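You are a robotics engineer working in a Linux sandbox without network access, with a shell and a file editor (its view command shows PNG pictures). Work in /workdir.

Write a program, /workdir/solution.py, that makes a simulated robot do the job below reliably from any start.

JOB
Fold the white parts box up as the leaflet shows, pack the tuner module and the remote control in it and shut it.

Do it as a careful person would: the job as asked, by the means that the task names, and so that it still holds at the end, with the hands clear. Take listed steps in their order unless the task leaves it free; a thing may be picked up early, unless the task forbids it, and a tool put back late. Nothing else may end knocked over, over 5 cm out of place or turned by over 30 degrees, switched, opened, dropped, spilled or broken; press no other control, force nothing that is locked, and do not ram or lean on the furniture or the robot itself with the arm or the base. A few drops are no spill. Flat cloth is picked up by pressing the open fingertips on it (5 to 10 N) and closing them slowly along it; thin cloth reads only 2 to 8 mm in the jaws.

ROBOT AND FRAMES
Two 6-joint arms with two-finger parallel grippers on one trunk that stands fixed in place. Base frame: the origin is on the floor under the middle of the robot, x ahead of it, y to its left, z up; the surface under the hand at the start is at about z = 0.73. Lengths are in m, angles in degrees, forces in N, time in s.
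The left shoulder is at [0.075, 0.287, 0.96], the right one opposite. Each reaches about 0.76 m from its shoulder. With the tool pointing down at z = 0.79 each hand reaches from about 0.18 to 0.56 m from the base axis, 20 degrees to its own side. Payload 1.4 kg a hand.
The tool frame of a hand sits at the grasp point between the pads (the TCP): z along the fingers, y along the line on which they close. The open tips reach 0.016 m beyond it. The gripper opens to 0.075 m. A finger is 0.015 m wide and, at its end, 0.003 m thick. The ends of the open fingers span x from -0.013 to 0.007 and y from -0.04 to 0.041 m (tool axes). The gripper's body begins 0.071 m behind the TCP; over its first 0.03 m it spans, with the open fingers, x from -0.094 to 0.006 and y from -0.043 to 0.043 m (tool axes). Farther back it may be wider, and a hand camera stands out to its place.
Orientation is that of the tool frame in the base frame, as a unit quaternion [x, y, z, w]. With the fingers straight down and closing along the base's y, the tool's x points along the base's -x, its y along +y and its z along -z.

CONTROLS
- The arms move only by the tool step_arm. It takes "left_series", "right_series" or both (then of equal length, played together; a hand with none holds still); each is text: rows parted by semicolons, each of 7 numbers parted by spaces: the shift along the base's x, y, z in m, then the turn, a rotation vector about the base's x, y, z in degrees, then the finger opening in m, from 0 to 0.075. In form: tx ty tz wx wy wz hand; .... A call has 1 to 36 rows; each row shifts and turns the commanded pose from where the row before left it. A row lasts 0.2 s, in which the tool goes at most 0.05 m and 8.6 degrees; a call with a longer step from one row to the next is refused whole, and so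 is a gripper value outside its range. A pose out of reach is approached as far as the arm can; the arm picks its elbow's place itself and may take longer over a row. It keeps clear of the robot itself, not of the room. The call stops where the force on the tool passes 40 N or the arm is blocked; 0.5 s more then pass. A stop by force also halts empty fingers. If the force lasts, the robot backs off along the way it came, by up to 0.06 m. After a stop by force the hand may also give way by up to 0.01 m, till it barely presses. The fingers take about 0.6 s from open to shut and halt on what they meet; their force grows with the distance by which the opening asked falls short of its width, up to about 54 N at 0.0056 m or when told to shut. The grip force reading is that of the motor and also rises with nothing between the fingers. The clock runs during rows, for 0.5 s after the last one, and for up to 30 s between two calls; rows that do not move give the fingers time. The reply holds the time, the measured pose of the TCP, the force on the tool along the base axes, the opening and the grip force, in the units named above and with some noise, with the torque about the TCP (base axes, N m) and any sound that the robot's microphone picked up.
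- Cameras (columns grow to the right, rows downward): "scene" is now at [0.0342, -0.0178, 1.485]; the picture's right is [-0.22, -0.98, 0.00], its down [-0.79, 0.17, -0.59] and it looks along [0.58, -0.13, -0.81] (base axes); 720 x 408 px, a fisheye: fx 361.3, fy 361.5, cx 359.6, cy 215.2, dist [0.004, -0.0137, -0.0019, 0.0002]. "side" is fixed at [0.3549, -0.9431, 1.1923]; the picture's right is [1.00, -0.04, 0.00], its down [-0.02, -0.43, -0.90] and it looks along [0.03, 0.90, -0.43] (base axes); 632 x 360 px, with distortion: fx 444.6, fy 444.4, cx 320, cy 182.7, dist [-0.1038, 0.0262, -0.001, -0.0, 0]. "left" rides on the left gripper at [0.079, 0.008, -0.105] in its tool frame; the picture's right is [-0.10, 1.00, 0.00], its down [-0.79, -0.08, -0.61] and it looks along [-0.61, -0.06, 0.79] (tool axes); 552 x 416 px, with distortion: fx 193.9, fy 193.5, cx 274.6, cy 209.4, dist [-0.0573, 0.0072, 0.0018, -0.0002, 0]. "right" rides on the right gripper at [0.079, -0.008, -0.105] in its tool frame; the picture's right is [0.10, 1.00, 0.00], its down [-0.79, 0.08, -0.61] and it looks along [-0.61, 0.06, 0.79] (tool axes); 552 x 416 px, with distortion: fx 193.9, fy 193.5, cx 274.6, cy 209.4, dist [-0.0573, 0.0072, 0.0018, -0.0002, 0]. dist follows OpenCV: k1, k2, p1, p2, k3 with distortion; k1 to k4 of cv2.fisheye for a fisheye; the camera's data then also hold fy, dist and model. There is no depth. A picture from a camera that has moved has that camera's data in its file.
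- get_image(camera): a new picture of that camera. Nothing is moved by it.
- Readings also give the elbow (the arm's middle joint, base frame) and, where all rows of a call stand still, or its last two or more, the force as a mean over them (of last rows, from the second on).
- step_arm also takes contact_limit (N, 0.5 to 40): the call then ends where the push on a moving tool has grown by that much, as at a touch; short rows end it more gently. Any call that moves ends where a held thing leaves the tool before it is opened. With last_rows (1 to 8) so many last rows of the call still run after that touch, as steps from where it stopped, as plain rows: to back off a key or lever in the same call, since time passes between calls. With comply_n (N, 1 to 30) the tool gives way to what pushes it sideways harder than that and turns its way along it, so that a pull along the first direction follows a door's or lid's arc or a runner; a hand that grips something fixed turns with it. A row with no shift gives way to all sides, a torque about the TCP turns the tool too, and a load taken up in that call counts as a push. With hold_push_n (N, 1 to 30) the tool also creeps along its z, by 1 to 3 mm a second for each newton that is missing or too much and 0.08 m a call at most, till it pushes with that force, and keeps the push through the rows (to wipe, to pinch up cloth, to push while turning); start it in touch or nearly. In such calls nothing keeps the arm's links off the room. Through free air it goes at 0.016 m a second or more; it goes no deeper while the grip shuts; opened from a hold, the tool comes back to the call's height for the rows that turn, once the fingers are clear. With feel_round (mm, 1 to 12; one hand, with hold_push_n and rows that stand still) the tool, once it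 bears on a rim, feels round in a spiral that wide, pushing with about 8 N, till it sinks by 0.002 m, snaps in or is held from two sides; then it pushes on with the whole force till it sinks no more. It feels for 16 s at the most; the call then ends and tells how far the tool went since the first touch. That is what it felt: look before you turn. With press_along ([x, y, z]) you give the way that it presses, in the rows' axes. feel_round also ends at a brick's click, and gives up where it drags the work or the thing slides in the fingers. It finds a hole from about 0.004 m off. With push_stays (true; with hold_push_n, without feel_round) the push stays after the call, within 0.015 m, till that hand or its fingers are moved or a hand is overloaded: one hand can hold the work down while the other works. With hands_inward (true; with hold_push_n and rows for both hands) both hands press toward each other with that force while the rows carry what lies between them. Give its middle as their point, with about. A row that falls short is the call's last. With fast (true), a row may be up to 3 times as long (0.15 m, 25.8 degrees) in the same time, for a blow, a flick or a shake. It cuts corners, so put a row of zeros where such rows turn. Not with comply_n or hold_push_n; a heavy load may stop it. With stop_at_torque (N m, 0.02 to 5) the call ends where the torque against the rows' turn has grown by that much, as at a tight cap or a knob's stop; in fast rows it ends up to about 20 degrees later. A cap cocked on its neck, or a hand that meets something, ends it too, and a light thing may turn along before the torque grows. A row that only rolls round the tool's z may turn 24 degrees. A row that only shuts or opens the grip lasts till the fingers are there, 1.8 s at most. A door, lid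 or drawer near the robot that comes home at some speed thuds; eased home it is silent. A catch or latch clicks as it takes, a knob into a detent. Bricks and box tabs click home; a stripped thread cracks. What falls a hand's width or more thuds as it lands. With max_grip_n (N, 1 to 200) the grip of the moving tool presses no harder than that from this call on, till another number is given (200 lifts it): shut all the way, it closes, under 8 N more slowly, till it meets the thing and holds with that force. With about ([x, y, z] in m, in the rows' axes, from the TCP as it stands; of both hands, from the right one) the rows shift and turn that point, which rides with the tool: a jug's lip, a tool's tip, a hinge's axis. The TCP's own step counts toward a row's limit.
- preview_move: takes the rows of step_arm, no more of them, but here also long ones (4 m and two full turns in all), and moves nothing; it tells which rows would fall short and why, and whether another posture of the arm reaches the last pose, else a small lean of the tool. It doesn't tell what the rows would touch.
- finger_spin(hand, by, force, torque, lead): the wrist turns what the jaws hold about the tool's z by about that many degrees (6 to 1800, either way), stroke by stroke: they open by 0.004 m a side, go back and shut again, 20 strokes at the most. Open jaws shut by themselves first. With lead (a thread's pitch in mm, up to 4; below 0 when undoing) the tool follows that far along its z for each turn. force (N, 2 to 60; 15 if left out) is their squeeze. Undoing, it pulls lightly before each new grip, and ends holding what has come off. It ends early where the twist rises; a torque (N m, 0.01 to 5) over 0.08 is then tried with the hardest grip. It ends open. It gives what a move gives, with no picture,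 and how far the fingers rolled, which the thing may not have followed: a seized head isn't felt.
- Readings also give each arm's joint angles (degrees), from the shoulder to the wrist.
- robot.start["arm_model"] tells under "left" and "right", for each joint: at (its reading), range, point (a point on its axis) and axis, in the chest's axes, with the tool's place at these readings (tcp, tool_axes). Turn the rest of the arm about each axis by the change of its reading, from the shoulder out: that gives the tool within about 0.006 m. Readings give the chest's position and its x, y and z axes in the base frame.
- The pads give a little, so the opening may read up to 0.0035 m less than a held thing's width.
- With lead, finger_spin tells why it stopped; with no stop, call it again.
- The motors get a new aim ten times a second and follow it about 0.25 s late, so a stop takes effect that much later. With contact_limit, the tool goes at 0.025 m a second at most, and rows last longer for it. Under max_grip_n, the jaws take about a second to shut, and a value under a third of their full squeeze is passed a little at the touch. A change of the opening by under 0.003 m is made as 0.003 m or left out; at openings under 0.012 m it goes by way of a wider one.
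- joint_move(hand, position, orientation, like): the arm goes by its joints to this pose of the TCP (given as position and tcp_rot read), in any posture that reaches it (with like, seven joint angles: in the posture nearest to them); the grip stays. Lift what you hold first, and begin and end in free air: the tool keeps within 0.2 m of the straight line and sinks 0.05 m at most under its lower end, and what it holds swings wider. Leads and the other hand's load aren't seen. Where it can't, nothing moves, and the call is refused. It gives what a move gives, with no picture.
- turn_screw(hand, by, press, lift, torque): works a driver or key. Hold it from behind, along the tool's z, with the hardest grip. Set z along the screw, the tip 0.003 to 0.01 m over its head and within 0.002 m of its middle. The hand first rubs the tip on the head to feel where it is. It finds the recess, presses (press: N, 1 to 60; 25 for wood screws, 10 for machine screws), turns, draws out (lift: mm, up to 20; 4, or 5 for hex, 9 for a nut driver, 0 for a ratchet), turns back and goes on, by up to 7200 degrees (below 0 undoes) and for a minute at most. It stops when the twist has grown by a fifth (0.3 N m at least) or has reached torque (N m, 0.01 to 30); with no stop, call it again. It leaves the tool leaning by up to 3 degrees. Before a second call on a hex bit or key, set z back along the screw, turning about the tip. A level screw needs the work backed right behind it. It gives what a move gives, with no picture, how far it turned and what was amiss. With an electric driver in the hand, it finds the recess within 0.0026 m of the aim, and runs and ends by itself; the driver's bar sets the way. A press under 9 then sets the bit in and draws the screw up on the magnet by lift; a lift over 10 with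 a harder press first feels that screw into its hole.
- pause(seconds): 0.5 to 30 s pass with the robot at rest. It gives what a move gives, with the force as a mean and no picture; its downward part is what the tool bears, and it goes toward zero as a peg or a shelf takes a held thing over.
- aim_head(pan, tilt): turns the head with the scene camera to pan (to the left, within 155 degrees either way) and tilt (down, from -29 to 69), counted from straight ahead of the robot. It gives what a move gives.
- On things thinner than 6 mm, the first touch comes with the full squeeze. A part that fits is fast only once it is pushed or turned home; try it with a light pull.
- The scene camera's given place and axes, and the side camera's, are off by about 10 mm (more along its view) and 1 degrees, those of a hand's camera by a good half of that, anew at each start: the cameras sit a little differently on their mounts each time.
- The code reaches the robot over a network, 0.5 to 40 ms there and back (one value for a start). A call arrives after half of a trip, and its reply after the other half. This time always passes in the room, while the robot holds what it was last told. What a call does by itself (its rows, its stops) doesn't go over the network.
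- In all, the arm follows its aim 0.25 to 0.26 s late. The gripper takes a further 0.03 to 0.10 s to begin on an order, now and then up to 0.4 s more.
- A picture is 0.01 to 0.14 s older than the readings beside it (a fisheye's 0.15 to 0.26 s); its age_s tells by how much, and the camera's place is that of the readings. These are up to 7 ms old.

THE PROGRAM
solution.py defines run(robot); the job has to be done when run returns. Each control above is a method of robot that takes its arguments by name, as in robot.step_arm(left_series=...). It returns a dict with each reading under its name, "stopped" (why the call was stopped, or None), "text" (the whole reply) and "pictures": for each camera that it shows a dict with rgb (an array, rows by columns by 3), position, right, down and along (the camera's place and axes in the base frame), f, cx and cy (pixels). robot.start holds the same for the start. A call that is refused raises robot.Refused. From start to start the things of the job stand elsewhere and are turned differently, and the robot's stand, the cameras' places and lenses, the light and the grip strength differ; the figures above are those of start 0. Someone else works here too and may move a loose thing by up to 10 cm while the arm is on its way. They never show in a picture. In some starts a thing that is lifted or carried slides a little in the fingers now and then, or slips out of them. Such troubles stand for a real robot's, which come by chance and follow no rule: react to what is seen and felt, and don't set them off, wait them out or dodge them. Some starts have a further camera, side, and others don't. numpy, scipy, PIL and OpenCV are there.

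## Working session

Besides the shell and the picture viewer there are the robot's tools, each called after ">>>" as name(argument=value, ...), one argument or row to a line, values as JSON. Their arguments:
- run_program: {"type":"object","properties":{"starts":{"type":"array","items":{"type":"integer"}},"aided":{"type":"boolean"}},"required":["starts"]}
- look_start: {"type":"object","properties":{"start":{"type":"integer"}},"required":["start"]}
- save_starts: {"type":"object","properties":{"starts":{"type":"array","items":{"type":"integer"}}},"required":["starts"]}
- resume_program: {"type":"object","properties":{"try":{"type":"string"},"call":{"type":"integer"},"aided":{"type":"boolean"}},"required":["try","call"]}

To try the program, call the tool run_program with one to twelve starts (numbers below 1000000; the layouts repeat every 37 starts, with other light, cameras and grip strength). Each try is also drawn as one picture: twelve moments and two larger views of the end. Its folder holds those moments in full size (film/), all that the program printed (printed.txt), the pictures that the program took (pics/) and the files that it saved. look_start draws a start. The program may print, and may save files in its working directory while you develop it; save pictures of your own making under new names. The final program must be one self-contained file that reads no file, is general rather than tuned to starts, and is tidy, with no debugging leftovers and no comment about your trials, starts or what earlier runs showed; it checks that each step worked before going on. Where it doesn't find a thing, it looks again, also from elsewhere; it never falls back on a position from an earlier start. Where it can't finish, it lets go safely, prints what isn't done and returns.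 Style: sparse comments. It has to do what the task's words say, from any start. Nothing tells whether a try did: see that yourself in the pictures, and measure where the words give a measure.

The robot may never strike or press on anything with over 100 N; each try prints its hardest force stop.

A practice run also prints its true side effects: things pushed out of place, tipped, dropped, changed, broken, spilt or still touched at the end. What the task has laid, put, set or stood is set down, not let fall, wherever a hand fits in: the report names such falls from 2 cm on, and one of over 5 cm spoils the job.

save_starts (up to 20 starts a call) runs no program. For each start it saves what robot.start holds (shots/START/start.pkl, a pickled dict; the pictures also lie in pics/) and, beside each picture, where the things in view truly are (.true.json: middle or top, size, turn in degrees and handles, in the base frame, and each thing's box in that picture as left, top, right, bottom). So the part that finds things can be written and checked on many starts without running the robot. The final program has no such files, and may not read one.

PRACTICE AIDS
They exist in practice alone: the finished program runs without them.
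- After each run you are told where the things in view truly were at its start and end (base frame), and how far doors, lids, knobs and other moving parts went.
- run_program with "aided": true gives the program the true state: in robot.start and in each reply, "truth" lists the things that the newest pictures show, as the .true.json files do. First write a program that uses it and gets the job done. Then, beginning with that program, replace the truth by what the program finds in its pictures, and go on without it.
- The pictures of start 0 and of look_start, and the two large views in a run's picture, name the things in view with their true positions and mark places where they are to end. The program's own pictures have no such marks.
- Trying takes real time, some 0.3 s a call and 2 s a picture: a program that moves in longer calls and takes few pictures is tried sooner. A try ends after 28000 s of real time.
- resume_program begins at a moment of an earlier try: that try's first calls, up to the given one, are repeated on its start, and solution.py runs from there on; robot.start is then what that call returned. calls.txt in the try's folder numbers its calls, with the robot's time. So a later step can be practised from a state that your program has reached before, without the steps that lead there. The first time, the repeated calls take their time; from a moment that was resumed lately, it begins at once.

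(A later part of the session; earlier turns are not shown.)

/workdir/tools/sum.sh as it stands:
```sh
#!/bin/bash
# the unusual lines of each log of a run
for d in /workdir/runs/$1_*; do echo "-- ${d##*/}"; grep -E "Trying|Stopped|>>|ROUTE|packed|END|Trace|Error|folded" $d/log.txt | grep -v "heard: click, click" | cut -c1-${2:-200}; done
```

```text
truly, at the start (base frame, m): white parts box middle [0.449, -0.049, 0.731], turned -135.0 degrees; tuner module middle [0.345, 0.237, 0.738], turned -107.0 degrees; white parts box inside top [0.451, -0.05, 0.733], turned -135.0 degrees; remote control middle [0.548, -0.387, 0.738], turned 84.0 degrees; green magnet ring middle [0.338, -0.536, 0.745], turned -78.0 degrees; blue magnet ring middle [0.338, -0.602, 0.745], turned -78.0 degrees; white parts box inner wall middle [0.333, 0.068, 0.731], turned to -0.0 degrees (shut 90.0, open 0.0); white parts box wall top middle [0.356, 0.045, 0.731], turned to -0.0 degrees (shut 90.0, open 0.0); white parts box front wall middle [0.378, 0.022, 0.731], turned to -0.0 degrees (shut 90.0, open 0.0); spacer ring middle [0.343, -0.669, 0.745], turned -90.0 degrees; ring board middle [0.388, -0.635, 0.737], turned -90.0 degrees; red magnet ring middle [0.433, -0.6, 0.745], turned -105.0 degrees; spacer ring middle [0.438, -0.535, 0.745], turned -90.0 degrees; white parts box left front ear middle [0.47, 0.109, 0.731], turned to -0.0 degrees (shut 90.0, open 0.0); white parts box right front ear middle [0.292, -0.068, 0.731], turned to -0.0 degrees (shut 90.0, open 0.0); green magnet ring middle [0.433, -0.668, 0.745], turned -105.0 degrees
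truly, at the end (base frame, m): white parts box middle [0.433, -0.055, 0.731], turned 171.0 degrees; tuner module middle [0.345, 0.237, 0.738], turned -107.0 degrees; white parts box inside top [0.433, -0.056, 0.733], turned 171.0 degrees; remote control middle [0.548, -0.387, 0.738], turned 84.0 degrees; white parts box lid flap middle [0.388, -0.338, 0.732], turned to 0.0 degrees (shut 90.0, open 0.0); white parts box right lid wing middle [0.289, -0.234, 0.732], turned to 0.1 degrees (shut 90.0, open 0.0); white parts box lid middle [0.402, -0.248, 0.732], turned to -0.1 degrees (shut 90.0, open 0.0); green magnet ring middle [0.338, -0.536, 0.745], turned -78.0 degrees; white parts box right back ear middle [0.355, -0.108, 0.762], turned to 96.2 degrees (shut 90.0, open 0.0); white parts box back wall middle [0.417, -0.154, 0.732], turned to 0.1 degrees (shut 90.0, open 0.0); spacer ring middle [0.438, -0.535, 0.745], turned -90.0 degrees; white parts box left lid wing middle [0.514, -0.269, 0.732], turned to 0.0 degrees (shut 90.0, open 0.0); blue magnet ring middle [0.338, -0.602, 0.745], turned -78.0 degrees; white parts box left back ear middle [0.493, -0.131, 0.764], turned to 93.8 degrees (shut 90.0, open 0.0); red magnet ring middle [0.433, -0.6, 0.745], turned -105.0 degrees; white parts box right side middle [0.336, -0.039, 0.761], turned to 86.6 degrees (shut 90.0, open 0.0)
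truly, parts that move: white parts box inner wall turns from 90 (shut) to 0 (open) degrees: -0 at the start, -1.5 to 121 on the way, 70.5 at the end; white parts box wall top turns from 90 (shut) to 0 (open) degrees: -0 at the start, -0.1 to 60.1 on the way, 34.1 at the end; white parts box front wall turns from 90 (shut) to 0 (open) degrees: -0 at the start, -7.7 to 90.5 on the way, 50.9 at the end; white parts box left front ear turns from 90 (shut) to 0 (open) degrees: -0 at the start, -6 to 150 on the way, 89 at the end; white parts box right front ear turns from 90 (shut) to 0 (open) degrees: -0 at the start, -22.2 to 152 on the way, 87.3 at the end; white parts box right back ear turns from 90 (shut) to 0 (open) degrees: 0 at the start, -22.4 to 162.6 on the way, 96.2 at the end; white parts box right side turns from 90 (shut) to 0 (open) degrees: -0 at the start, -0 to 146.1 on the way, 86.6 at the end; white parts box right lid wing turns from 90 (shut) to 0 (open) degrees: 0 at the start, 0 to 0.2 on the way, 0.1 at the end

start 83: the program ran to its end; ended at 67 s after 57 calls; force stops 0; side effects: none; picture: runs/065_start83/film.png
truly, at the start (base frame, m): white parts box middle [0.521, 0.099, 0.731], turned 152.0 degrees; tuner module middle [0.424, 0.322, 0.738], turned 58.0 degrees; white parts box inside top [0.52, 0.098, 0.733], turned 152.0 degrees; remote control middle [0.409, -0.24, 0.738], turned -105.0 degrees; white parts box right lid wing middle [0.327, -0.023, 0.731], turned to 0.0 degrees (shut 90.0, open 0.0); white parts box lid flap middle [0.386, -0.154, 0.731], turned to -0.0 degrees (shut 90.0, open 0.0); white parts box lid middle [0.429, -0.074, 0.731], turned to -0.0 degrees (shut 90.0, open 0.0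); white parts box right back ear middle [0.364, 0.072, 0.731], turned to 0.0 degrees (shut 90.0, open 0.0); white parts box back wall middle [0.473, 0.01, 0.731], turned to -0.0 degrees (shut 90.0, open 0.0); white parts box right side middle [0.41, 0.158, 0.731], turned to -0.0 degrees (shut 90.0, open 0.0); white parts box left lid wing middle [0.528, -0.13, 0.731], turned to 0.0 degrees (shut 90.0, open 0.0); white parts box left back ear middle [0.586, -0.046, 0.731], turned to 0.0 degrees (shut 90.0, open 0.0); white parts box right front ear middle [0.456, 0.244, 0.731], turned to -0.0 degrees (shut 90.0, open 0.0); white parts box left side middle [0.632, 0.04, 0.731], turned to 0.0 degrees (shut 90.0, open 0.0); green magnet ring middle [0.388, -0.436, 0.745], turned -78.0 degrees
truly, at the end (base frame, m): white parts box middle [0.521, 0.099, 0.731], turned 152.0 degrees; tuner module middle [0.424, 0.322, 0.738], turned 58.0 degrees; white parts box inside top [0.52, 0.098, 0.733], turned 152.0 degrees; remote control middle [0.409, -0.24, 0.738], turned -105.0 degrees; green magnet ring middle [0.388, -0.436, 0.745], turned -78.0 degrees; blue magnet ring middle [0.388, -0.502, 0.745], turned -78.0 degrees; white parts box right front ear middle [0.456, 0.244, 0.731], turned to -0.0 degrees (shut 90.0, open 0.0); spacer ring middle [0.488, -0.435, 0.745], turned -90.0 degrees; white parts box lid flap middle [0.386, -0.154, 0.731], turned to -0.0 degrees (shut 90.0, open 0.0); white parts box right side middle [0.41, 0.158, 0.731], turned to -0.0 degrees (shut 90.0, open 0.0); red magnet ring middle [0.483, -0.5, 0.745], turned -105.0 degrees; spacer ring middle [0.393, -0.569, 0.745], turned -90.0 degrees; ring board middle [0.438, -0.535, 0.737], turned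 -90.0 degrees; white parts box right back ear middle [0.364, 0.072, 0.731], turned to 0.0 degrees (shut 90.0, open 0.0); green magnet ring middle [0.483, -0.568, 0.745], turned -105.0 degrees; white parts box lid middle [0.429, -0.074, 0.731], turned to -0.0 degrees (shut 90.0, open 0.0)
truly, parts that move: white parts box right lid wing turns from 90 (shut) to 0 (open) degrees: 0 at the start, 0 to 0 on the way, 0 at the end; white parts box lid flap turns from 90 (shut) to 0 (open) degrees: -0 at the start, -0 to -0 on the way, -0 at the end; white parts box lid turns from 90 (shut) to 0 (open) degrees: -0 at the start, -0 to -0 on the way, -0 at the end; white parts box right back ear turns from 90 (shut) to 0 (open) degrees: 0 at the start, 0 to 0 on the way, 0 at the end; white parts box back wall turns from 90 (shut) to 0 (open) degrees: -0 at the start, -0 to -0 on the way, -0 at the end; white parts box right side turns from 90 (shut) to 0 (open) degrees: -0 at the start, -0 to -0 on the way, -0 at the end; white parts box left lid wing turns from 90 (shut) to 0 (open) degrees: 0 at the start, 0 to 0 on the way, 0 at the end; white parts box left back ear turns from 90 (shut) to 0 (open) degrees: 0 at the start, 0 to 0 on the way, 0 at the end

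start 84: the program ran to its end; ended at 1065 s after 561 calls; force stops 2, the hardest at 40 N; side effects: none; picture: runs/065_start84/film.png
truly, at the start (base frame, m): white parts box middle [0.457, 0.035, 0.731], turned 146.0 degrees; tuner module middle [0.327, 0.401, 0.738], turned 84.0 degrees; white parts box inside top [0.456, 0.033, 0.733], turned 146.0 degrees; remote control middle [0.605, -0.259, 0.738], turned -77.0 degrees; white parts box right front ear middle [0.408, 0.186, 0.731], turned to -0.0 degrees (shut 90.0, open 0.0); green magnet ring middle [0.288, -0.486, 0.745], turned -78.0 degrees; white parts box right side middle [0.353, 0.105, 0.731], turned to -0.0 degrees (shut 90.0, open 0.0); spacer ring middle [0.388, -0.485, 0.745], turned -90.0 degrees; blue magnet ring middle [0.288, -0.552, 0.745], turned -78.0 degrees; white parts box front wall middle [0.514, 0.118, 0.731], turned to -0.0 degrees (shut 90.0, open 0.0); white parts box wall top middle [0.532, 0.145, 0.731], turned to -0.0 degrees (shut 90.0, open 0.0); white parts box inner wall middle [0.55, 0.171, 0.731], turned to -0.0 degrees (shut 90.0, open 0.0); red magnet ring middle [0.383, -0.55, 0.745], turned -105.0 degrees; ring board middle [0.338, -0.585, 0.737], turned -90.0 degrees; white parts box right back ear middle [0.298, 0.024, 0.731], turned to 0.0 degrees (shut 90.0, open 0.0); spacer ring middle [0.293, -0.619, 0.745], turned -90.0 degrees
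truly, at the end (base frame, m): white parts box middle [0.401, 0.018, 0.731], turned -178.0 degrees; tuner module middle [0.397, 0.038, 0.741], turned 91.0 degrees; white parts box inside top [0.401, 0.016, 0.733], turned -178.0 degrees; remote control middle [0.396, -0.015, 0.741], turned -88.0 degrees; green magnet ring middle [0.288, -0.486, 0.745], turned -78.0 degrees; spacer ring middle [0.388, -0.485, 0.745], turned -90.0 degrees; blue magnet ring middle [0.288, -0.552, 0.745], turned -78.0 degrees; red magnet ring middle [0.383, -0.55, 0.745], turned -105.0 degrees; white parts box wall top middle [0.399, 0.086, 0.79], turned to 80.8 degrees (shut 90.0, open 0.0); white parts box right front ear middle [0.332, 0.084, 0.76], turned to 89.6 degrees (shut 90.0, open 0.0); ring board middle [0.338, -0.585, 0.737], turned -90.0 degrees; white parts box front wall middle [0.398, 0.09, 0.761], turned to 89.6 degrees (shut 90.0, open 0.0); white parts box inner wall middle [0.399, 0.083, 0.762], turned to 98.4 degrees (shut 90.0, open 0.0); white parts box lid flap middle [0.399, 0.078, 0.758], turned to 85.1 degrees (shut 90.0, open 0.0); white parts box right back ear middle [0.336, -0.052, 0.76], turned to 90.2 degrees (shut 90.0, open 0.0); spacer ring middle [0.293, -0.619, 0.745], turned -90.0 degrees
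truly, parts that move: white parts box right front ear turns from 90 (shut) to 0 (open) degrees: -0 at the start, -62 to 149.8 on the way, 89.6 at the end; white parts box right side turns from 90 (shut) to 0 (open) degrees: -0 at the start, -0 to 156.3 on the way, 90.8 at the end; white parts box front wall turns from 90 (shut) to 0 (open) degrees: -0 at the start, -2.8 to 90 on the way, 89.6 at the end; white parts box wall top turns from 90 (shut) to 0 (open) degrees: -0 at the start, -0 to 95.6 on the way, 80.8 at the end; white parts box inner wall turns from 90 (shut) to 0 (open) degrees: -0 at the start, -0 to 109.7 on the way, 98.4 at the end; white parts box right back ear turns from 90 (shut) to 0 (open) degrees: 0 at the start, -62 to 162.3 on the way, 90.2 at the end; white parts box lid flap turns from 90 (shut) to 0 (open) degrees: -0 at the start, -0 to 109.3 on the way, 85.1 at the end; white parts box lid turns from 90 (shut) to 0 (open) degrees: -0 at the start, -0.1 to 94.8 on the way, 94.8 at the end

start 85: the program ran to its end; ended at 130 s after 82 calls; force stops 0; side effects: none; picture: runs/065_start85/film.png
truly, at the start (base frame, m): white parts box middle [0.432, 0.116, 0.731], turned -175.0 degrees; tuner module middle [0.612, 0.375, 0.738], turned -98.0 degrees; white parts box inside top [0.432, 0.114, 0.733], turned -175.0 degrees; remote control middle [0.613, -0.264, 0.738], turned -35.0 degrees; green magnet ring middle [0.388, -0.436, 0.745], turned -78.0 degrees; blue magnet ring middle [0.388, -0.502, 0.745], turned -78.0 degrees; spacer ring middle [0.393, -0.569, 0.745], turned -90.0 degrees; ring board middle [0.438, -0.535, 0.737], turned -90.0 degrees; spacer ring middle [0.488, -0.435, 0.745],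 turned -90.0 degrees; red magnet ring middle [0.483, -0.5, 0.745], turned -105.0 degrees; red magnet ring middle [0.388, -0.636, 0.745], turned -78.0 degrees; green magnet ring middle [0.483, -0.568, 0.745], turned -105.0 degrees; blue magnet ring middle [0.483, -0.634, 0.745], turned -105.0 degrees; white parts box lid flap middle [0.457, -0.17, 0.731], turned to -0.0 degrees (shut 90.0, open 0.0); white parts box inner wall middle [0.418, 0.281, 0.731], turned to -0.0 degrees (shut 90.0, open 0.0); magnet carrier middle [0.628, -0.45, 0.751], turned -90.0 degrees
truly, at the end (base frame, m): white parts box middle [0.428, 0.117, 0.731], turned -174.0 degrees; tuner module middle [0.612, 0.375, 0.738], turned -98.0 degrees; white parts box inside top [0.429, 0.116, 0.733], turned -174.0 degrees; remote control middle [0.613, -0.264, 0.738], turned -35.0 degrees; green magnet ring middle [0.388, -0.436, 0.745], turned -78.0 degrees; white parts box inner wall middle [0.411, 0.281, 0.732], turned to -0.0 degrees (shut 90.0, open 0.0); white parts box right front ear middle [0.293, 0.201, 0.732], turned to 0.1 degrees (shut 90.0, open 0.0); white parts box wall top middle [0.415, 0.25, 0.732], turned to -0.1 degrees (shut 90.0, open 0.0); white parts box front wall middle [0.418, 0.218, 0.732], turned to 0.2 degrees (shut 90.0, open 0.0); blue magnet ring middle [0.388, -0.502, 0.745], turned -78.0 degrees; spacer ring middle [0.488, -0.435, 0.745], turned -90.0 degrees; white parts box left front ear middle [0.523, 0.225, 0.759], turned to -1.0 degrees (shut 90.0, open 0.0); red magnet ring middle [0.483, -0.5, 0.745], turned -105.0 degrees; white parts box lid flap middle [0.458, -0.168, 0.732], turned to 0.0 degrees (shut 90.0, open 0.0); white parts box right side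 middle [0.303, 0.104, 0.732], turned to 0.2 degrees (shut 90.0, open 0.0); spacer ring middle [0.393, -0.569, 0.745], turned -90.0 degrees
truly, parts that move: white parts box lid flap turns from 90 (shut) to 0 (open) degrees: -0 at the start, -0 to -0 on the way, 0 at the end; white parts box inner wall turns from 90 (shut) to 0 (open) degrees: -0 at the start, -0 to -0 on the way, -0 at the end; white parts box right front ear turns from 90 (shut) to 0 (open) degrees: -0 at the start, -0 to 0.1 on the way, 0.1 at the end; white parts box wall top turns from 90 (shut) to 0 (open) degrees: -0 at the start, -0.1 to -0 on the way, -0.1 at the end; white parts box front wall turns from 90 (shut) to 0 (open) degrees: -0 at the start, -0 to 0.3 on the way, 0.2 at the end; white parts box right side turns from 90 (shut) to 0 (open) degrees: -0 at the start, -0 to 0.2 on the way, 0.2 at the end; white parts box right lid wing turns from 90 (shut) to 0 (open) degrees: 0 at the start, 0 to 0 on the way, 0 at the end; white parts box left side turns from 90 (shut) to 0 (open) degrees: 0 at the start, 0 to 140.5 on the way, 73.7 at the end

start 88: the program ran to its end; ended at 956 s after 497 calls; force stops 0; side effects: none; picture: runs/065_start88/film.png
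truly, at the start (base frame, m): white parts box middle [0.457, -0.013, 0.731], turned -8.0 degrees; tuner module middle [0.299, 0.371, 0.738], turned -108.0 degrees; white parts box inside top [0.457, -0.011, 0.733], turned -8.0 degrees; remote control middle [0.402, -0.348, 0.738], turned -22.0 degrees; white parts box left front ear middle [0.32, -0.093, 0.731], turned to -0.0 degrees (shut 90.0, open 0.0); white parts box left side middle [0.333, 0.004, 0.731], turned to 0.0 degrees (shut 90.0, open 0.0); white parts box left back ear middle [0.346, 0.101, 0.731], turned to 0.0 degrees (shut 90.0, open 0.0); white parts box left lid wing middle [0.371, 0.2, 0.731], turned to 0.0 degrees (shut 90.0, open 0.0); white parts box front wall middle [0.444, -0.113, 0.731], turned to -0.0 degrees (shut 90.0, open 0.0); white parts box wall top middle [0.439, -0.145, 0.731], turned to -0.0 degrees (shut 90.0, open 0.0); white parts box inner wall middle [0.435, -0.176, 0.731], turned to -0.0 degrees (shut 90.0, open 0.0); white parts box back wall middle [0.47, 0.087, 0.731], turned to -0.0 degrees (shut 90.0, open 0.0); white parts box lid middle [0.483, 0.182, 0.731], turned to -0.0 degrees (shut 90.0, open 0.0); white parts box lid flap middle [0.495, 0.272, 0.731], turned to -0.0 degrees (shut 90.0, open 0.0); white parts box right front ear middle [0.568, -0.126, 0.731], turned to -0.0 degrees (shut 90.0, open 0.0); white parts box right lid wing middle [0.596, 0.17, 0.731], turned to 0.0 degrees (shut 90.0, open 0.0)
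truly, at the end (base frame, m): white parts box middle [0.392, -0.015, 0.731], turned 4.0 degrees; tuner module middle [0.385, -0.038, 0.741], turned -85.0 degrees; white parts box inside top [0.392, -0.013, 0.733], turned 4.0 degrees; remote control middle [0.385, 0.017, 0.741], turned 95.0 degrees; white parts box left front ear middle [0.331, -0.088, 0.761], turned to 89.6 degrees (shut 90.0, open 0.0); green magnet ring middle [0.288, -0.586, 0.745], turned -78.0 degrees; white parts box wall top middle [0.398, -0.083, 0.79], turned to 80.0 degrees (shut 90.0, open 0.0); spacer ring middle [0.388, -0.585, 0.745], turned -90.0 degrees; white parts box front wall middle [0.398, -0.086, 0.761], turned to 89.6 degrees (shut 90.0, open 0.0); white parts box inner wall middle [0.398, -0.079, 0.762], turned to 99.2 degrees (shut 90.0, open 0.0); white parts box lid flap middle [0.397, -0.075, 0.762], turned to 87.1 degrees (shut 90.0, open 0.0); white parts box back wall middle [0.387, 0.058, 0.761], turned to 88.6 degrees (shut 90.0, open 0.0); white parts box left back ear middle [0.32, 0.045, 0.761], turned to 96.0 degrees (shut 90.0, open 0.0); white parts box right front ear middle [0.465, -0.078, 0.761], turned to 89.6 degrees (shut 90.0, open 0.0); white parts box left side middle [0.296, -0.022, 0.761], turned to 89.7 degrees (shut 90.0, open 0.0); white parts box left lid wing middle [0.304, -0.018, 0.766], turned to 100.1 degrees (shut 90.0, open 0.0)
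truly, parts that move: white parts box left front ear turns from 90 (shut) to 0 (open) degrees: -0 at the start, -21.1 to 144.3 on the way, 89.6 at the end; white parts box left side turns from 90 (shut) to 0 (open) degrees: 0 at the start, 0 to 145.7 on the way, 89.7 at the end; white parts box left back ear turns from 90 (shut) to 0 (open) degrees: 0 at the start, -21.3 to 163.4 on the way, 96 at the end; white parts box left lid wing turns from 90 (shut) to 0 (open) degrees: 0 at the start, 0 to 168.6 on the way, 100.1 at the end; white parts box front wall turns from 90 (shut) to 0 (open) degrees: -0 at the start, -0.1 to 89.9 on the way, 89.6 at the end; white parts box wall top turns from 90 (shut) to 0 (open) degrees: -0 at the start, -0.1 to 96.8 on the way, 80 at the end; white parts box inner wall turns from 90 (shut) to 0 (open) degrees: -0 at the start, -0 to 109.4 on the way, 99.2 at the end; white parts box back wall turns from 90 (shut) to 0 (open) degrees: -0 at the start, -1.2 to 90.7 on the way, 88.6 at the end

start 89: the program ran to its end; ended at 891 s after 449 calls; force stops 1, the hardest at 40 N; side effects: none; picture: runs/065_start89/film.png
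truly, at the start (base frame, m): white parts box middle [0.521, 0.059, 0.731], turned 168.0 degrees; tuner module middle [0.584, 0.329, 0.738], turned 64.0 degrees; white parts box inside top [0.521, 0.058, 0.733], turned 168.0 degrees; remote control middle [0.553, -0.365, 0.738], turned 137.0 degrees; white parts box right lid wing middle [0.369, -0.113, 0.731], turned to 0.0 degrees (shut 90.0, open 0.0); white parts box right back ear middle [0.378, -0.011, 0.731], turned to 0.0 degrees (shut 90.0, open 0.0); white parts box lid middle [0.481, -0.133, 0.731], turned to -0.0 degrees (shut 90.0, open 0.0); white parts box lid flap middle [0.462, -0.222, 0.731], turned to -0.0 degrees (shut 90.0, open 0.0); white parts box back wall middle [0.501, -0.039, 0.731], turned to -0.0 degrees (shut 90.0, open 0.0); white parts box right side middle [0.398, 0.085, 0.731], turned to -0.0 degrees (shut 90.0, open 0.0); white parts box right front ear middle [0.419, 0.181, 0.731], turned to -0.0 degrees (shut 90.0, open 0.0); white parts box left lid wing middle [0.592, -0.159, 0.731], turned to 0.0 degrees (shut 90.0, open 0.0); white parts box left back ear middle [0.624, -0.062, 0.731], turned to 0.0 degrees (shut 90.0, open 0.0); white parts box front wall middle [0.542, 0.158, 0.731], turned to -0.0 degrees (shut 90.0, open 0.0); white parts box wall top middle [0.549, 0.19, 0.731], turned to -0.0 degrees (shut 90.0, open 0.0); white parts box inner wall middle [0.555, 0.221, 0.731], turned to -0.0 degrees (shut 90.0, open 0.0)
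truly, at the end (base frame, m): white parts box middle [0.393, 0.006, 0.731], turned -179.0 degrees; tuner module middle [0.584, 0.329, 0.738], turned 64.0 degrees; white parts box inside top [0.393, 0.004, 0.733], turned -179.0 degrees; remote control middle [0.553, -0.365, 0.738], turned 137.0 degrees; white parts box lid flap middle [0.4, -0.281, 0.732], turned to 0.1 degrees (shut 90.0, open 0.0); white parts box right lid wing middle [0.284, -0.196, 0.732], turned to 0.1 degrees (shut 90.0, open 0.0); white parts box lid middle [0.398, -0.19, 0.732], turned to -0.1 degrees (shut 90.0, open 0.0); white parts box inner wall middle [0.39, 0.13, 0.78], turned to 65.3 degrees (shut 90.0, open 0.0); green magnet ring middle [0.388, -0.536, 0.745], turned -78.0 degrees; white parts box wall top middle [0.39, 0.136, 0.751], turned to 24.8 degrees (shut 90.0, open 0.0); white parts box right front ear middle [0.322, 0.074, 0.763], turned to 87.1 degrees (shut 90.0, open 0.0); white parts box front wall middle [0.391, 0.106, 0.74], turned to 16.7 degrees (shut 90.0, open 0.0); white parts box right back ear middle [0.325, -0.06, 0.763], turned to 96.9 degrees (shut 90.0, open 0.0); spacer ring middle [0.488, -0.535, 0.745], turned -90.0 degrees; white parts box left lid wing middle [0.511, -0.191, 0.732], turned to 0.2 degrees (shut 90.0, open 0.0); white parts box back wall middle [0.395, -0.095, 0.732], turned to 0.0 degrees (shut 90.0, open 0.0)
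truly, parts that move: white parts box right lid wing turns from 90 (shut) to 0 (open) degrees: 0 at the start, 0 to 0.2 on the way, 0.1 at the end; white parts box right back ear turns from 90 (shut) to 0 (open) degrees: 0 at the start, -16.7 to 163.7 on the way, 96.9 at the end; white parts box lid turns from 90 (shut) to 0 (open) degrees: -0 at the start, -0.3 to 0.1 on the way, -0.1 at the end; white parts box lid flap turns from 90 (shut) to 0 (open) degrees: -0 at the start, -0 to 0.1 on the way, 0.1 at the end; white parts box back wall turns from 90 (shut) to 0 (open) degrees: -0 at the start, -1.3 to 0.3 on the way, 0 at the end; white parts box right side turns from 90 (shut) to 0 (open) degrees: -0 at the start, -0 to 143.8 on the way, 84.7 at the end; white parts box right front ear turns from 90 (shut) to 0 (open) degrees: -0 at the start, -16.5 to 146.9 on the way, 87.1 at the end; white parts box left lid wing turns from 90 (shut) to 0 (open) degrees: 0 at the start, 0 to 0.3 on the way, 0.2 at the end
```

```bash
cd /workdir; cp -r src /tmp/src_065; tools/sum.sh 065 150 | cut -c1-150 | grep -v "packed True" | uniq -c -w 40 | cut -c5-160 | head -90
```

```text
  1 -- 065_start75
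  1 Trying again to fold in the right back ear: the right back ear jammed.
  1 The box is folded, packed and shut.
  1 547 END {Rside: 89.6, RFear: 89.6, RBear: 89.5, front: 89.6, top: 81.3, Rwing: 102.9, inner: 98.0, Lside: 89.6, LBear: 89.9, LFear: 89.6, back: 88.0, 
  1 -- 065_start76
  1    25 >> ['stopped in row 11 (left hand): the force on the tool passed its limit at 40 N (the readings are from after the stop); the commanded pose is
  1    35 >> ['stopped in row 11 (left hand): the force on the tool passed its limit at 40 N (the readings are from after the stop); the commanded pose is
  1 Trying again to fold in the left front ear: the left front ear jammed.
  1    152 ROUTE left gaps 68 114 -14 at [0 0 3] of 19
  1    153 >> ['left hand out of reach, approached as far as the arm can: row 1 (row 1: the arm would meet the other arm; short by 0.013 m and 4.0 degrees
  1 Stopped, as a move was cut short: out of reach. Not done: fold in the left front ear, fold in the left back ear, fold in the right front ear, fold in 
  1    158 ROUTE left gaps 146 156 -1 at [0 3 2] of 19
  1 160 END {RFear: -3.8, Rside: 84.3, front: -0.0, top: 1.1, RBear: -4.1, Lwing: 0.2, Lside: 90.4, LFear: 35.3, LBear: -28.7, back: 0.1, inner: 1.3, lid:
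  1 -- 065_start77
  5 Trying again to roll the front wall over the ears: the tabs of the front wall did not click home.
  1    391 ROUTE left gaps 10 145 94 at [8 8 6] of 9
  1 Trying again to roll the front wall over the ears: the tabs of the front wall did not click home.
  1 Stopped, as it failed to roll the front wall over the ears. Not done: roll the front wall over the ears, bend up the left wing, crease the left wing, 
  1 415 END {RFear: 86.9, inner: 71.5, top: 33.8, front: 52.0, flap: 0.0, Rside: 85.5, Rwing: 0.1, LFear: 85.4, Lside: 84.3, LBear: 98.1, back: 0.1, Lwing
  1 -- 065_start79
  6 Trying again to roll the front wall over the ears: the tabs of the front wall did not click home.
  1 Stopped, as it failed to roll the front wall over the ears. Not done: roll the front wall over the ears, bend up the left wing, crease the left wing, 
  1 402 END {RFear: 85.8, flap: 0.0, Rside: 86.2, inner: 70.4, top: 34.1, front: 51.3, Rwing: 0.1, lid: -0.0, Lside: 82.0, LFear: 84.2, back: 0.0, LBear: 
  1 -- 065_start80
  1 The box is folded, packed and shut.
  1 564 END {Rside: 89.7, RFear: 89.6, RBear: 94.8, Rwing: 101.5, front: 89.6, top: 79.9, Lside: 89.7, back: 88.5, LFear: 89.6, inner: 99.3, LBear: 95.1, 
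  1 -- 065_start81
  1 The box is folded, packed and shut.
  1 550 END {inner: 98.6, top: 80.6, front: 89.6, RFear: 89.6, Rwing: 100.3, lid: 93.2, RBear: 95.1, back: 88.5, Rside: 89.7, LFear: 89.6, flap: 86.8, Lwi
  1 -- 065_start82
  1 Trying again to fold in the right front ear: the right front ear jammed.
  1    180 >> ['stopped in row 2 (left hand): the force on the tool passed its limit at 40 N (the readings are from after the stop); the commanded pose is
  6 Trying again to roll the front wall over the ears: the tabs of the front wall did not click home.
  1 Stopped, as it failed to roll the front wall over the ears. Not done: roll the front wall over the ears, bend up the left wing, crease the left wing, 
  1 441 END {inner: 70.5, top: 34.1, front: 50.9, LFear: 89.0, RFear: 87.3, RBear: 96.2, Rside: 86.6, Rwing: 0.1, Lside: 81.6, LBear: 93.8, back: 0.1, Lwi
  1 -- 065_start83
  6 Trying again to bend up the right side: there is no place where the hands can bend up the right side.
  1 Stopped, as it failed to bend up the right side. Not done: bend up the right side, crease the right side, bend up the left side, crease the left side,
  1 57 END {Rwing: 0.0, flap: -0.0, lid: -0.0, RBear: 0.0, back: -0.0, Rside: -0.0, Lwing: 0.0, LBear: 0.0, RFear: -0.0, Lside: 0.0, front: -0.0, top: -0.
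  1 -- 065_start84
  1 Trying again to fold in the right front ear: the right front ear jammed.
  1    172 >> ['stopped in row 10 (right hand): the force on the tool passed its limit at 40 N (the readings are from after the stop); the commanded pose 
  2 Trying again to fold in the right back ear: a move was cut short: stopped in row 10 (right hand): the force on the tool passed its limit at 40 N (the 
  1    497 >> ['stopped in row 5 (right hand): the force on the tool passed its limit at 40 N (the readings are from after the stop); the commanded pose i
  1 Trying again to pack the remote control: a move was cut short: stopped in row 5 (right hand): the force on the tool passed its limit at 40 N (the read
  1 The box is folded, packed and shut.
  1 561 END {RFear: 89.6, Rside: 90.8, front: 89.6, top: 80.8, inner: 98.4, RBear: 90.2, flap: 85.1, lid: 94.8, Lwing: 101.0, Rwing: 101.7, back: 88.1, Ls
  1 -- 065_start85
  1    64 >> ['left hand out of reach, approached as far as the arm can: row 19 (row 19: the arm would meet the other arm; short by 0.006 m and 1.0 degree
  1 Trying again to crease the left side: a move was cut short: out of reach.
  1    69 ROUTE left gaps 78 187 -36 at [0 0 3] of 21
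  1    70 >> ['left hand out of reach, approached as far as the arm can: row 2 (row 2: the arm would meet the other arm; short by 0.011 m and 4.0 degrees)
  1 Stopped, as a move was cut short: out of reach. Not done: crease the left side, bend up the right side, crease the right side, fold in the left front 
  1    72 >> ['left hand out of reach, approached as far as the arm can: row 5 (row 5: the arm would meet the other arm; short by 0.027 m and 0.0 degrees)
  1    74 >> ['left hand out of reach, approached as far as the arm can: row 4 (row 4: the arm would meet the other arm; short by 0.006 m and 0.0 degrees)
  1    76 >> ['left hand out of reach, approached as far as the arm can: row 4 (row 4: the arm would meet the other arm; short by 0.006 m and 0.0 degrees)
  1    80 ROUTE left gaps 89 196 8 at [0 0 4] of 19
  1 82 END {flap: 0.0, inner: -0.0, RFear: 0.1, top: -0.1, front: 0.2, Rside: 0.2, Rwing: 0.0, Lside: 73.7, LBear: -1.0, LFear: -1.0, back: 0.1, Lwing: 0.
  1 -- 065_start88
  1 The box is folded, packed and shut.
  1 497 END {LFear: 89.6, Lside: 89.7, LBear: 96.0, Lwing: 100.1, front: 89.6, top: 80.0, inner: 99.2, back: 88.6, lid: 92.9, flap: 87.1, RFear: 89.6, Rwi
  1 -- 065_start89
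  1    256 >> ['stopped in row 3 (left hand): the force on the tool passed its limit at 40 N (the readings are from after the stop); the commanded pose is
  6 Trying again to roll the front wall over the ears: the tabs of the front wall did not click home.
  1 Stopped, as it failed to roll the front wall over the ears. Not done: roll the front wall over the ears, bend up the right wing, crease the right wing
  1 449 END {Rwing: 0.1, RBear: 96.9, lid: -0.1, flap: 0.1, back: 0.0, Rside: 84.7, RFear: 87.1, Lwing: 0.2, LBear: 97.8, front: 16.7, top: 24.8, inner: 6
```

```bash
cd /workdir && grep -A16 "== roll" runs/065_start77/log.txt | head -34 | cut -c1-170
```

```text
249 == roll the front wall over the ears (left, 0, 1, 0) (right, 0 35 3, -90, 25, 45) 0.97 at 387 23 177 |
   253 VISION right True 0.80 6.8 -13.2 -1.8 {}
   257 VISION left True 0.68 7.1 -13.4 -1.9 {}
258 entry | l tip 0 -205 5 err 0 0 -1 F 0 2 -1 g 0.0 |
261 rolled | l tip 2 -51 28 err 2 2 7 F -0 2 -3 g 18.2 | RFear 90 inner 106 top 59 front 89 Rside 87 LFear 90 Lside 87
263 rocked | l tip 1 -68 25 err 1 2 7 F -0 -0 -7 g 8.6 | inner 119
264 rocked | l tip 1 -68 24 err 1 2 7 F -0 0 -6 g 8.6 |
265 rocked | l tip 1 -68 23 err 1 1 6 F -0 0 -6 g 8.6 |
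266 rocked | l tip 1 -68 22 err 1 2 5 F -0 0 -6 g 8.6 |
267 rocked | l tip 1 -68 22 err 1 2 4 F -0 0 -5 g 8.6 |
268 rocked | l tip 0 -69 21 err 0 1 3 F -0 0 -4 g 8.6 |
269 rocked | l tip 0 -68 20 err 0 1 2 F -0 -0 -3 g 8.6 |
270 rocked | l tip 0 -68 19 err 0 1 2 F -0 0 -4 g 8.6 |
271 rocked | l tip 0 -68 19 err 0 2 1 F -0 -0 -3 g 8.6 |
272 rocked | l tip 0 -68 19 err 0 1 1 F -0 -0 -4 g 8.6 |
273 rocked | l tip 0 -69 18 err 0 1 0 F -0 -0 -3 g 8.6 |
274 rocked | l tip 0 -69 17 err 0 1 -0 F -0 -0 -3 g 8.6 |
--
286 == roll the front wall over the ears (left, -20, 1, 0) (right, 0 35 3, -90, 25, 45) 0.97 at 388 20 177 |
   290 VISION right True 0.79 6.6 -15.5 -2.1 {'roll': '127+49'}
   294 VISION left True 0.61 6.5 -15.5 -2.0 {'roll': '126+49'}
295 entry | l tip -22 -61 62 err -2 17 56 F -1 6 -17 g 0.0 | RFear 89 inner 65 top 45 front 82 LFear 125 Lside 92
298 rolled | l tip -26 -32 29 err -6 22 8 F 1 -1 -4 g 17.2 | inner 106 top 48 front 88 Rside 89 LFear 90 Lside 89 | box moved 2 5 0 tilt 0
301 open | l tip -19 -68 85 err 1 2 -3 F -1 -1 4 g 30.0 | RFear 87 inner 72 top 34 front 52 Rside 86 LFear 85 Lside 84
Trying again to roll the front wall over the ears: the tabs of the front wall did not click home.
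   311 VISION scene True 0.85 7.6 -15.6 -2.6 {'roll': '134+52'}
311 == roll the front wall over the ears (left, 0, 1, 12) (right, 0 35 3, -90, 40, 0) 0.96 at 389 25 177 |
   315 VISION right True 0.75 7.7 -15.6 -2.6 {'front': '45/52'}
   319 VISION left True 0.76 6.3 -15.6 -2.5 {}
320 entry | l tip 3 -68 66 err 3 -0 1 F -1 2 -3 g 0.0 | inner 77 top 36 front 55
323 rolled | l tip 1 -27 58 err 1 26 37 F -3 1 -18 g 18.2 | RFear 94 inner 88 top 31 front 69 Rside 90 LFear 97 Lside 91
326 open | l tip -5 -69 87 err 0 0 -1 F -0 -1 4 g 30.0 | RFear 87 inner 72 top 32 front 50 Rside 86 LFear 85 Lside 84
Trying again to roll the front wall over the ears: the tabs of the front wall did not click home.
   336 VISION scene True 0.83 6.7 -15.4 -2.6 {'roll': '125+60'}
```

```bash
cd /workdir; ls; wc -l src/*.py; ls runs | tail -30; cat tools/sum.sh
```

```text
__pycache__
dev
exp
pics
runs
shots
solution.py
src
start0
tools
view
   159 src/a_arm.py
   125 src/b_box.py
   310 src/c_see.py
   112 src/cb_table.py
   248 src/d_rig.py
    97 src/e_plan.py
   192 src/f_fold.py
   189 src/g_walls.py
   162 src/h_pack.py
   200 src/i_lid.py
   143 src/j_place.py
   139 src/k_job.py
   105 src/z_debug.py
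  2181 total
060_start71
060_start73
061_start37
061_start41
061_start55
061_start71
062_start37
062_start41
062_start71
063_start37
063_start47
063_start49
063_start50
063_start55
063_start63
063_start68
063_start71
064_start47
065_start75
065_start76
065_start77
065_start79
065_start80
065_start81
065_start82
065_start83
065_start84
065_start85
065_start88
065_start89
#!/bin/bash
# the unusual lines of each log of a run
for d in /workdir/runs/$1_*; do echo "-- ${d##*/}"; grep -E "Trying|Stopped|>>|ROUTE|packed|END|Trace|Error|folded" $d/log.txt | grep -v "heard: click, click" | cut -c1-${2:-200}; done
```

```bash
cd /workdir; cat src/g_walls.py
```

```text
# The least angle at which an ear has to stay, and how far it is bent for that.
EARS = {'front': (78, 150), 'back': (88, 167)}
EAR_GRIPS = [(-1, 30, 12, 0), (-1, 41, 3, 0), (-1, 41, 12, 0), (1, 30, 3, 0), (1, 30, 12, 0), (1, -12, 12, 0),
             *itertools.product([1], (0, 15), (3, 12), (0, -20, 20))]


def corner(ear):
    return (1 if 'right' in ear else -1), (1 if 'back' in ear else -1)


def sweeping(box, ear, key, angle, slack=14.0, height=24.0, out=0.0, push=0.0):
    """One finger against an ear at this angle, the other outside the ear's side wall."""
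    (s, t), (side, pitch, lean, twist) = corner(ear), key
    R = rot(box.way(0, s) * lean) @ attitude(azimuth(box.way(0, -t * side)) + twist, azimuth(box.way(0, t)), pitch)
    opening, normal = 6 + slack + 42 * sin(angle), vec(s * cos(angle), t * sin(angle), 0)
    tip = TIP + (6 * side, -np.sign(R[:, 1] @ box.way(s, 0)) * (opening / 2 + 3 * (angle < 90)), 0)
    spot = vec(s * (98 + out - 42 * sin(angle)), t * (68.3 + 42 * cos(angle)), height) + normal * CARD / 2
    return Way(box.point(*spot), R, tip, opening, box.way(*-normal * push))


def cracking(box, ear, key, angle, height=14.0, out=0.0, push=0.0):
    """The outer pad against the ear. Pushed any higher, the side wall tips in and the ear jams on the floor."""
    way = sweeping(box, ear, key, angle, 0, height, out, push).moved(box.way(0, corner(ear)[1] * 6 * cos(angle)))
    return way.but(opening=45.0, tip=vec(way.tip[0], -np.sign(way.tip[1]) * 22.5, way.tip[2]))


def righting(box, ear, key, out, height, push=0.0):
    """The outer finger against the ear's side wall."""
    (s, t), R = corner(ear), sweeping(box, ear, key, 90).R
    tip = TIP + (6 * key[0], np.sign(R[:, 1] @ box.way(s, 0)) * 20, 0)
    return Way(box.point(s * (98 + out), t * min(30, 36 - key[1] * 0.4), height), R, tip, 40.0, box.way(-s * push, 0))


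def plan_ear(rig, box, ear):
    card, workers = box.standing(family(PANELS[ear][0])), []
    for hand, key in itertools.product(HANDS, EAR_GRIPS):
        side, pitch, lean, twist = key
        ways = [cracking(box, ear, key, min(box.angles[ear], 0), out=20), cracking(box, ear, key, 60),
                sweeping(box, ear, key, 90, push=2), sweeping(box, ear, key, 160, 0)]
        ways += [righting(box, ear, key, -1, 42, 3.5)] * ('back' in ear)
        cost = abs(pitch - (8 if side > 0 else 35)) / 60 + 0.4 * (side < 0) + abs(lean - 6) / 50 + abs(twist) / 50
        workers.append(Option(rig, hand, key, ways, card, cost))
    return with_holder(rig, box, workers, [(0, -corner(ear)[1] * y, CARD) for y in (50, 100, 150)], box.standing())


def right_wall(rig, hand, ear, key):
    """Pushes a side wall in till its ears stand on the floor. The crease's friction keeps it there."""
    way = functools.partial(righting, rig.box, ear, key)
    rig.go(hand, way(22, 85), way(22, 60), way(20, 42), way(10, 42, 1), way(3, 42, 2), way(0, 42, 3), way(-1, 42, 3.5))
    note(rig, hand, 'nudged')  #D
    rig.go(hand, way(0, 42, 1.5), way(3, 42), way(14, 42), way(14, 85))
    note(rig, hand, 'left')  #D
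    rig.belief.expect(PANELS[ear][0], 89, 3)


def fold_ear(rig, ear, worker, holder):
    """Sweeps an ear round and squeezes it against its side wall, while the other hand holds the box."""
    hand, key, wall, (least, top) = worker.hand, worker.key, PANELS[ear][0], EARS[ear.split()[1]]

    def way(*state, **more):
        return sweeping(rig.box, ear, key, *state, **more)

    def astride(angle, *state):
        return cracking(rig.box, ear, key, angle, *state)

    def push(rows):
        rig.play({hand: rows})
        if norm(rig.arms[hand].here().p - rows[-1].p) > 22:
            raise Trouble(f'the {ear} jammed')
    rig.park(hand)
    hold(rig, holder)
    rig.approach(hand, astride(0, 85, -25))
    for k in range(4):
        angle = rig.box.angles[ear]
        if k and angle >= least:
            break
        if angle < 30:
            above = astride(angle, 85, 20)
            rows = line(rig.arms[hand].way, above) + line(above, astride(angle, 8, 20), 5) + [astride(angle, 7, 10)]
            push(rows + [astride(a, 7 + max(a, 0) / 5, 0, 2) for a in np.linspace(angle, 70, 9)])
            note(rig, hand, 'cracked')  #D
            rig.go(hand, astride(45, 20), astride(35, 24, 8), astride(35, 85, 8))
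        out, start = 24 * np.tan(np.radians(key[2])), np.clip(angle - 35, 0, 45)
        rows = line(rig.arms[hand].way, way(start, 0, 85, 10)) + line(way(start, 0, 85, 10), way(start, 0, 14, 10), 5)
        push(rows + [way(a, min(a / 6, 8), 12 + a / 10, push=2) for a in np.linspace(start, 110, 9)])
        note(rig, hand, 'swept')  #D
        rows = [way(110 + (top - 110) * t, 8 * min(1.2 - 1.2 * t, 1), out=out * t, push=2 * (1 - t)) for t in np.linspace(1 / 6, 1, 6)]
        rig.play({hand: rows + [rows[-1]] * 2})
        note(rig, hand, 'top')  #D
        rig.call('pause', seconds=8)
        rows = [way(a, 3 + (top - a) / 10, out=out) for a in np.linspace(top, 60, 9)]
        above = way(55, 16, 85, out)
        rig.play({hand: rows + through(rows[-1], above, above.moved(rig.box.way(corner(ear)[0] * -35, 0)))})
        note(rig, hand, 'up')  #D
        rig.belief.expect(ear, 0.58 * top, 12)
        rig.belief.expect(wall, 83, 5)
        rig.look(hand)
    if min(rig.box.angles[name] for name in family(wall)) > 60:
        right_wall(rig, hand, ear, key)
    rig.park(hand)
    release(rig, holder.hand)


def nudging(box, panel, key, y, lean, opening=0.0, push=0.0, ahead=0.0, facing=1):
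    """The leading fingertip on a panel's outer face, at this y of the flat blank, the hand leaning outward."""
    (place, side, pitch), k, inward = key, NAMES.index(panel), box.way(0, facing)
    camera = azimuth(box.way(side, 0))
    R = rot(np.cross(inward, Z) * lean) @ attitude(camera, camera, pitch)
    tip = TIP + (6 * np.sign(pitch), np.sign(R[:, 1] @ inward) * (opening / 2 + 1.5), 0)
    return Way(box.on(k, vec(place, y, 0)), R, tip, opening, box.R[k, :, 2] * push + inward * ahead)


NUDGES = list(itertools.product((0, -20, 20), (1, -1), (-25, -12, 0, 12, 25)))


def rolling(box, key, front, roll, reach, *state):
    return nudging(box.folded({'front': front, 'top': roll / 2, 'inner': roll / 2}), 'inner', key, -136.4 - reach, *state)


def plan_roll(rig, box):
    states = [(0, 12, 70, 40), (15, 27, 46, 40, 0, 3), (90, 40, 42, 22, 70, 3), (90, 100, 38, 18, 62, 4, 1),
              (90, 180, 42, 0, 10, 0, 4)]
    card = box.standing(family('front') + ['right front ear', 'left front ear'])
    swept = np.concatenate([box.folded({'front': 90, 'top': a, 'inner': a}).standing() for a in (20, 45)])
    workers = [Option(rig, hand, key, [rolling(box, key, *state) for state in states], card, abs(key[0]) / 100 + abs(key[2]) / 60)
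               for hand in HANDS for key in NUDGES]
    return with_holder(rig, box, workers, [(x, y, CARD) for y in (35, 20, 50) for x in (0, -40, 40)], swept)


def between(*states, count):
    """States that run evenly from each of these to the next."""
    return [state for a, b in zip(states, states[1:]) for state in np.linspace(a, b, count + 1)[1:]]


def rock_home(rig, hand, astride):
    """The tabs jam on the floor under a plain squeeze. Rocking the grip walks them to their slots."""
    def rocked(lean):
        return astride.but(R=rot(rig.box.way(lean, 0)) @ astride.R, opening=0.0, force=-Z * 4)
    rig.heard = ''
    rig.play({hand: [rocked(0)] * 4}, max_grip_n=25)
    for k in range(12 if rig.arms[hand].width > 5 else 0):
        lean = 9 if rig.arms[hand].width > 15 else 7
        rig.go(hand, rocked(lean), rocked(-lean), rocked(0), max_grip_n=25 if k < 7 else 40)
        note(rig, hand, 'rocked')  #D
        if 'click' in rig.heard:
            break
    rig.go(hand, rocked(-6), rocked(0))
    free = astride.but(opening=30.0)
    rig.play({hand: [free] * 3 + line(free, free.moved(Z * 70), 4)}, max_grip_n=200)
    note(rig, hand, 'open')  #D
    return 'click' in rig.heard


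def roll_front(rig, worker, holder):
    """Raises the front wall, rolls its top over the ears and squeezes the inner wall home."""
    hand, key = worker.hand, worker.key

    def way(*state):
        return rolling(rig.box, key, *state)

    def entry():
        box = rig.box
        spot = way(box.angles['front'], angle_of(box, 'top'), 56, 40).moved(box.way(0, -14, -12))
        return spot.moved(Z * max(TABLE + 6 - spot.p[2], 0))
    rig.park(hand)
    hold(rig, holder)
    rig.approach(hand, entry().moved(rig.box.way(0, -15, 60)))
    rig.go(hand, entry().moved(rig.box.way(0, -8, 10)), entry())
    note(rig, hand, 'entry')  #D
    front, roll = rig.box.angles['front'], angle_of(rig.box, 'top')
    states = [(front, roll, 52, 40, 0, 0, 0), (max(front, 15), roll + 15, 48, 40, 0, 2, 0),
              (max(front, 45), roll + 22, 47, 35, 0, 2, 0), (max(front, 70), roll + 24, 46, 28, 35, 2, 0),
              (88, roll + 26, 46, 22, 70, 2.3, 0), (88, max(75, roll + 30), 44, 20, 72, 4, -1),
              (89, max(100, roll + 35), 44, 18, 66, 4.5, 0), (90, 122, 45, 12, 51, 4.5, 2), (90, 141, 44, 7, 38, 3, 3),
              (90, 153, 43, 3, 29, 1.5, 3), (90, 166, 41, 0, 18, 0, 2)]
    rig.go(hand, entry().moved(rig.box.way(0, 14)))
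    rig.play({hand: [way(*state) for state in between(*states, count=5)]})
    note(rig, hand, 'rolled')  #D
    if not rock_home(rig, hand, way(90, 180, 42, 0, 10).at(TIP)):
        rig.belief.expect('front', 55, 20)
        expect_fold(rig, 'top', 100, 20)
        raise Trouble('the tabs of the front wall did not click home')
    for name, angle in (('front', 90), ('top', 82), ('inner', 98), ('right side', 89), ('left side', 89),
                        ('right front ear', 90), ('left front ear', 90)):
        rig.belief.expect(name, angle, 1)
    rig.park(hand)
    release(rig, holder.hand)
```

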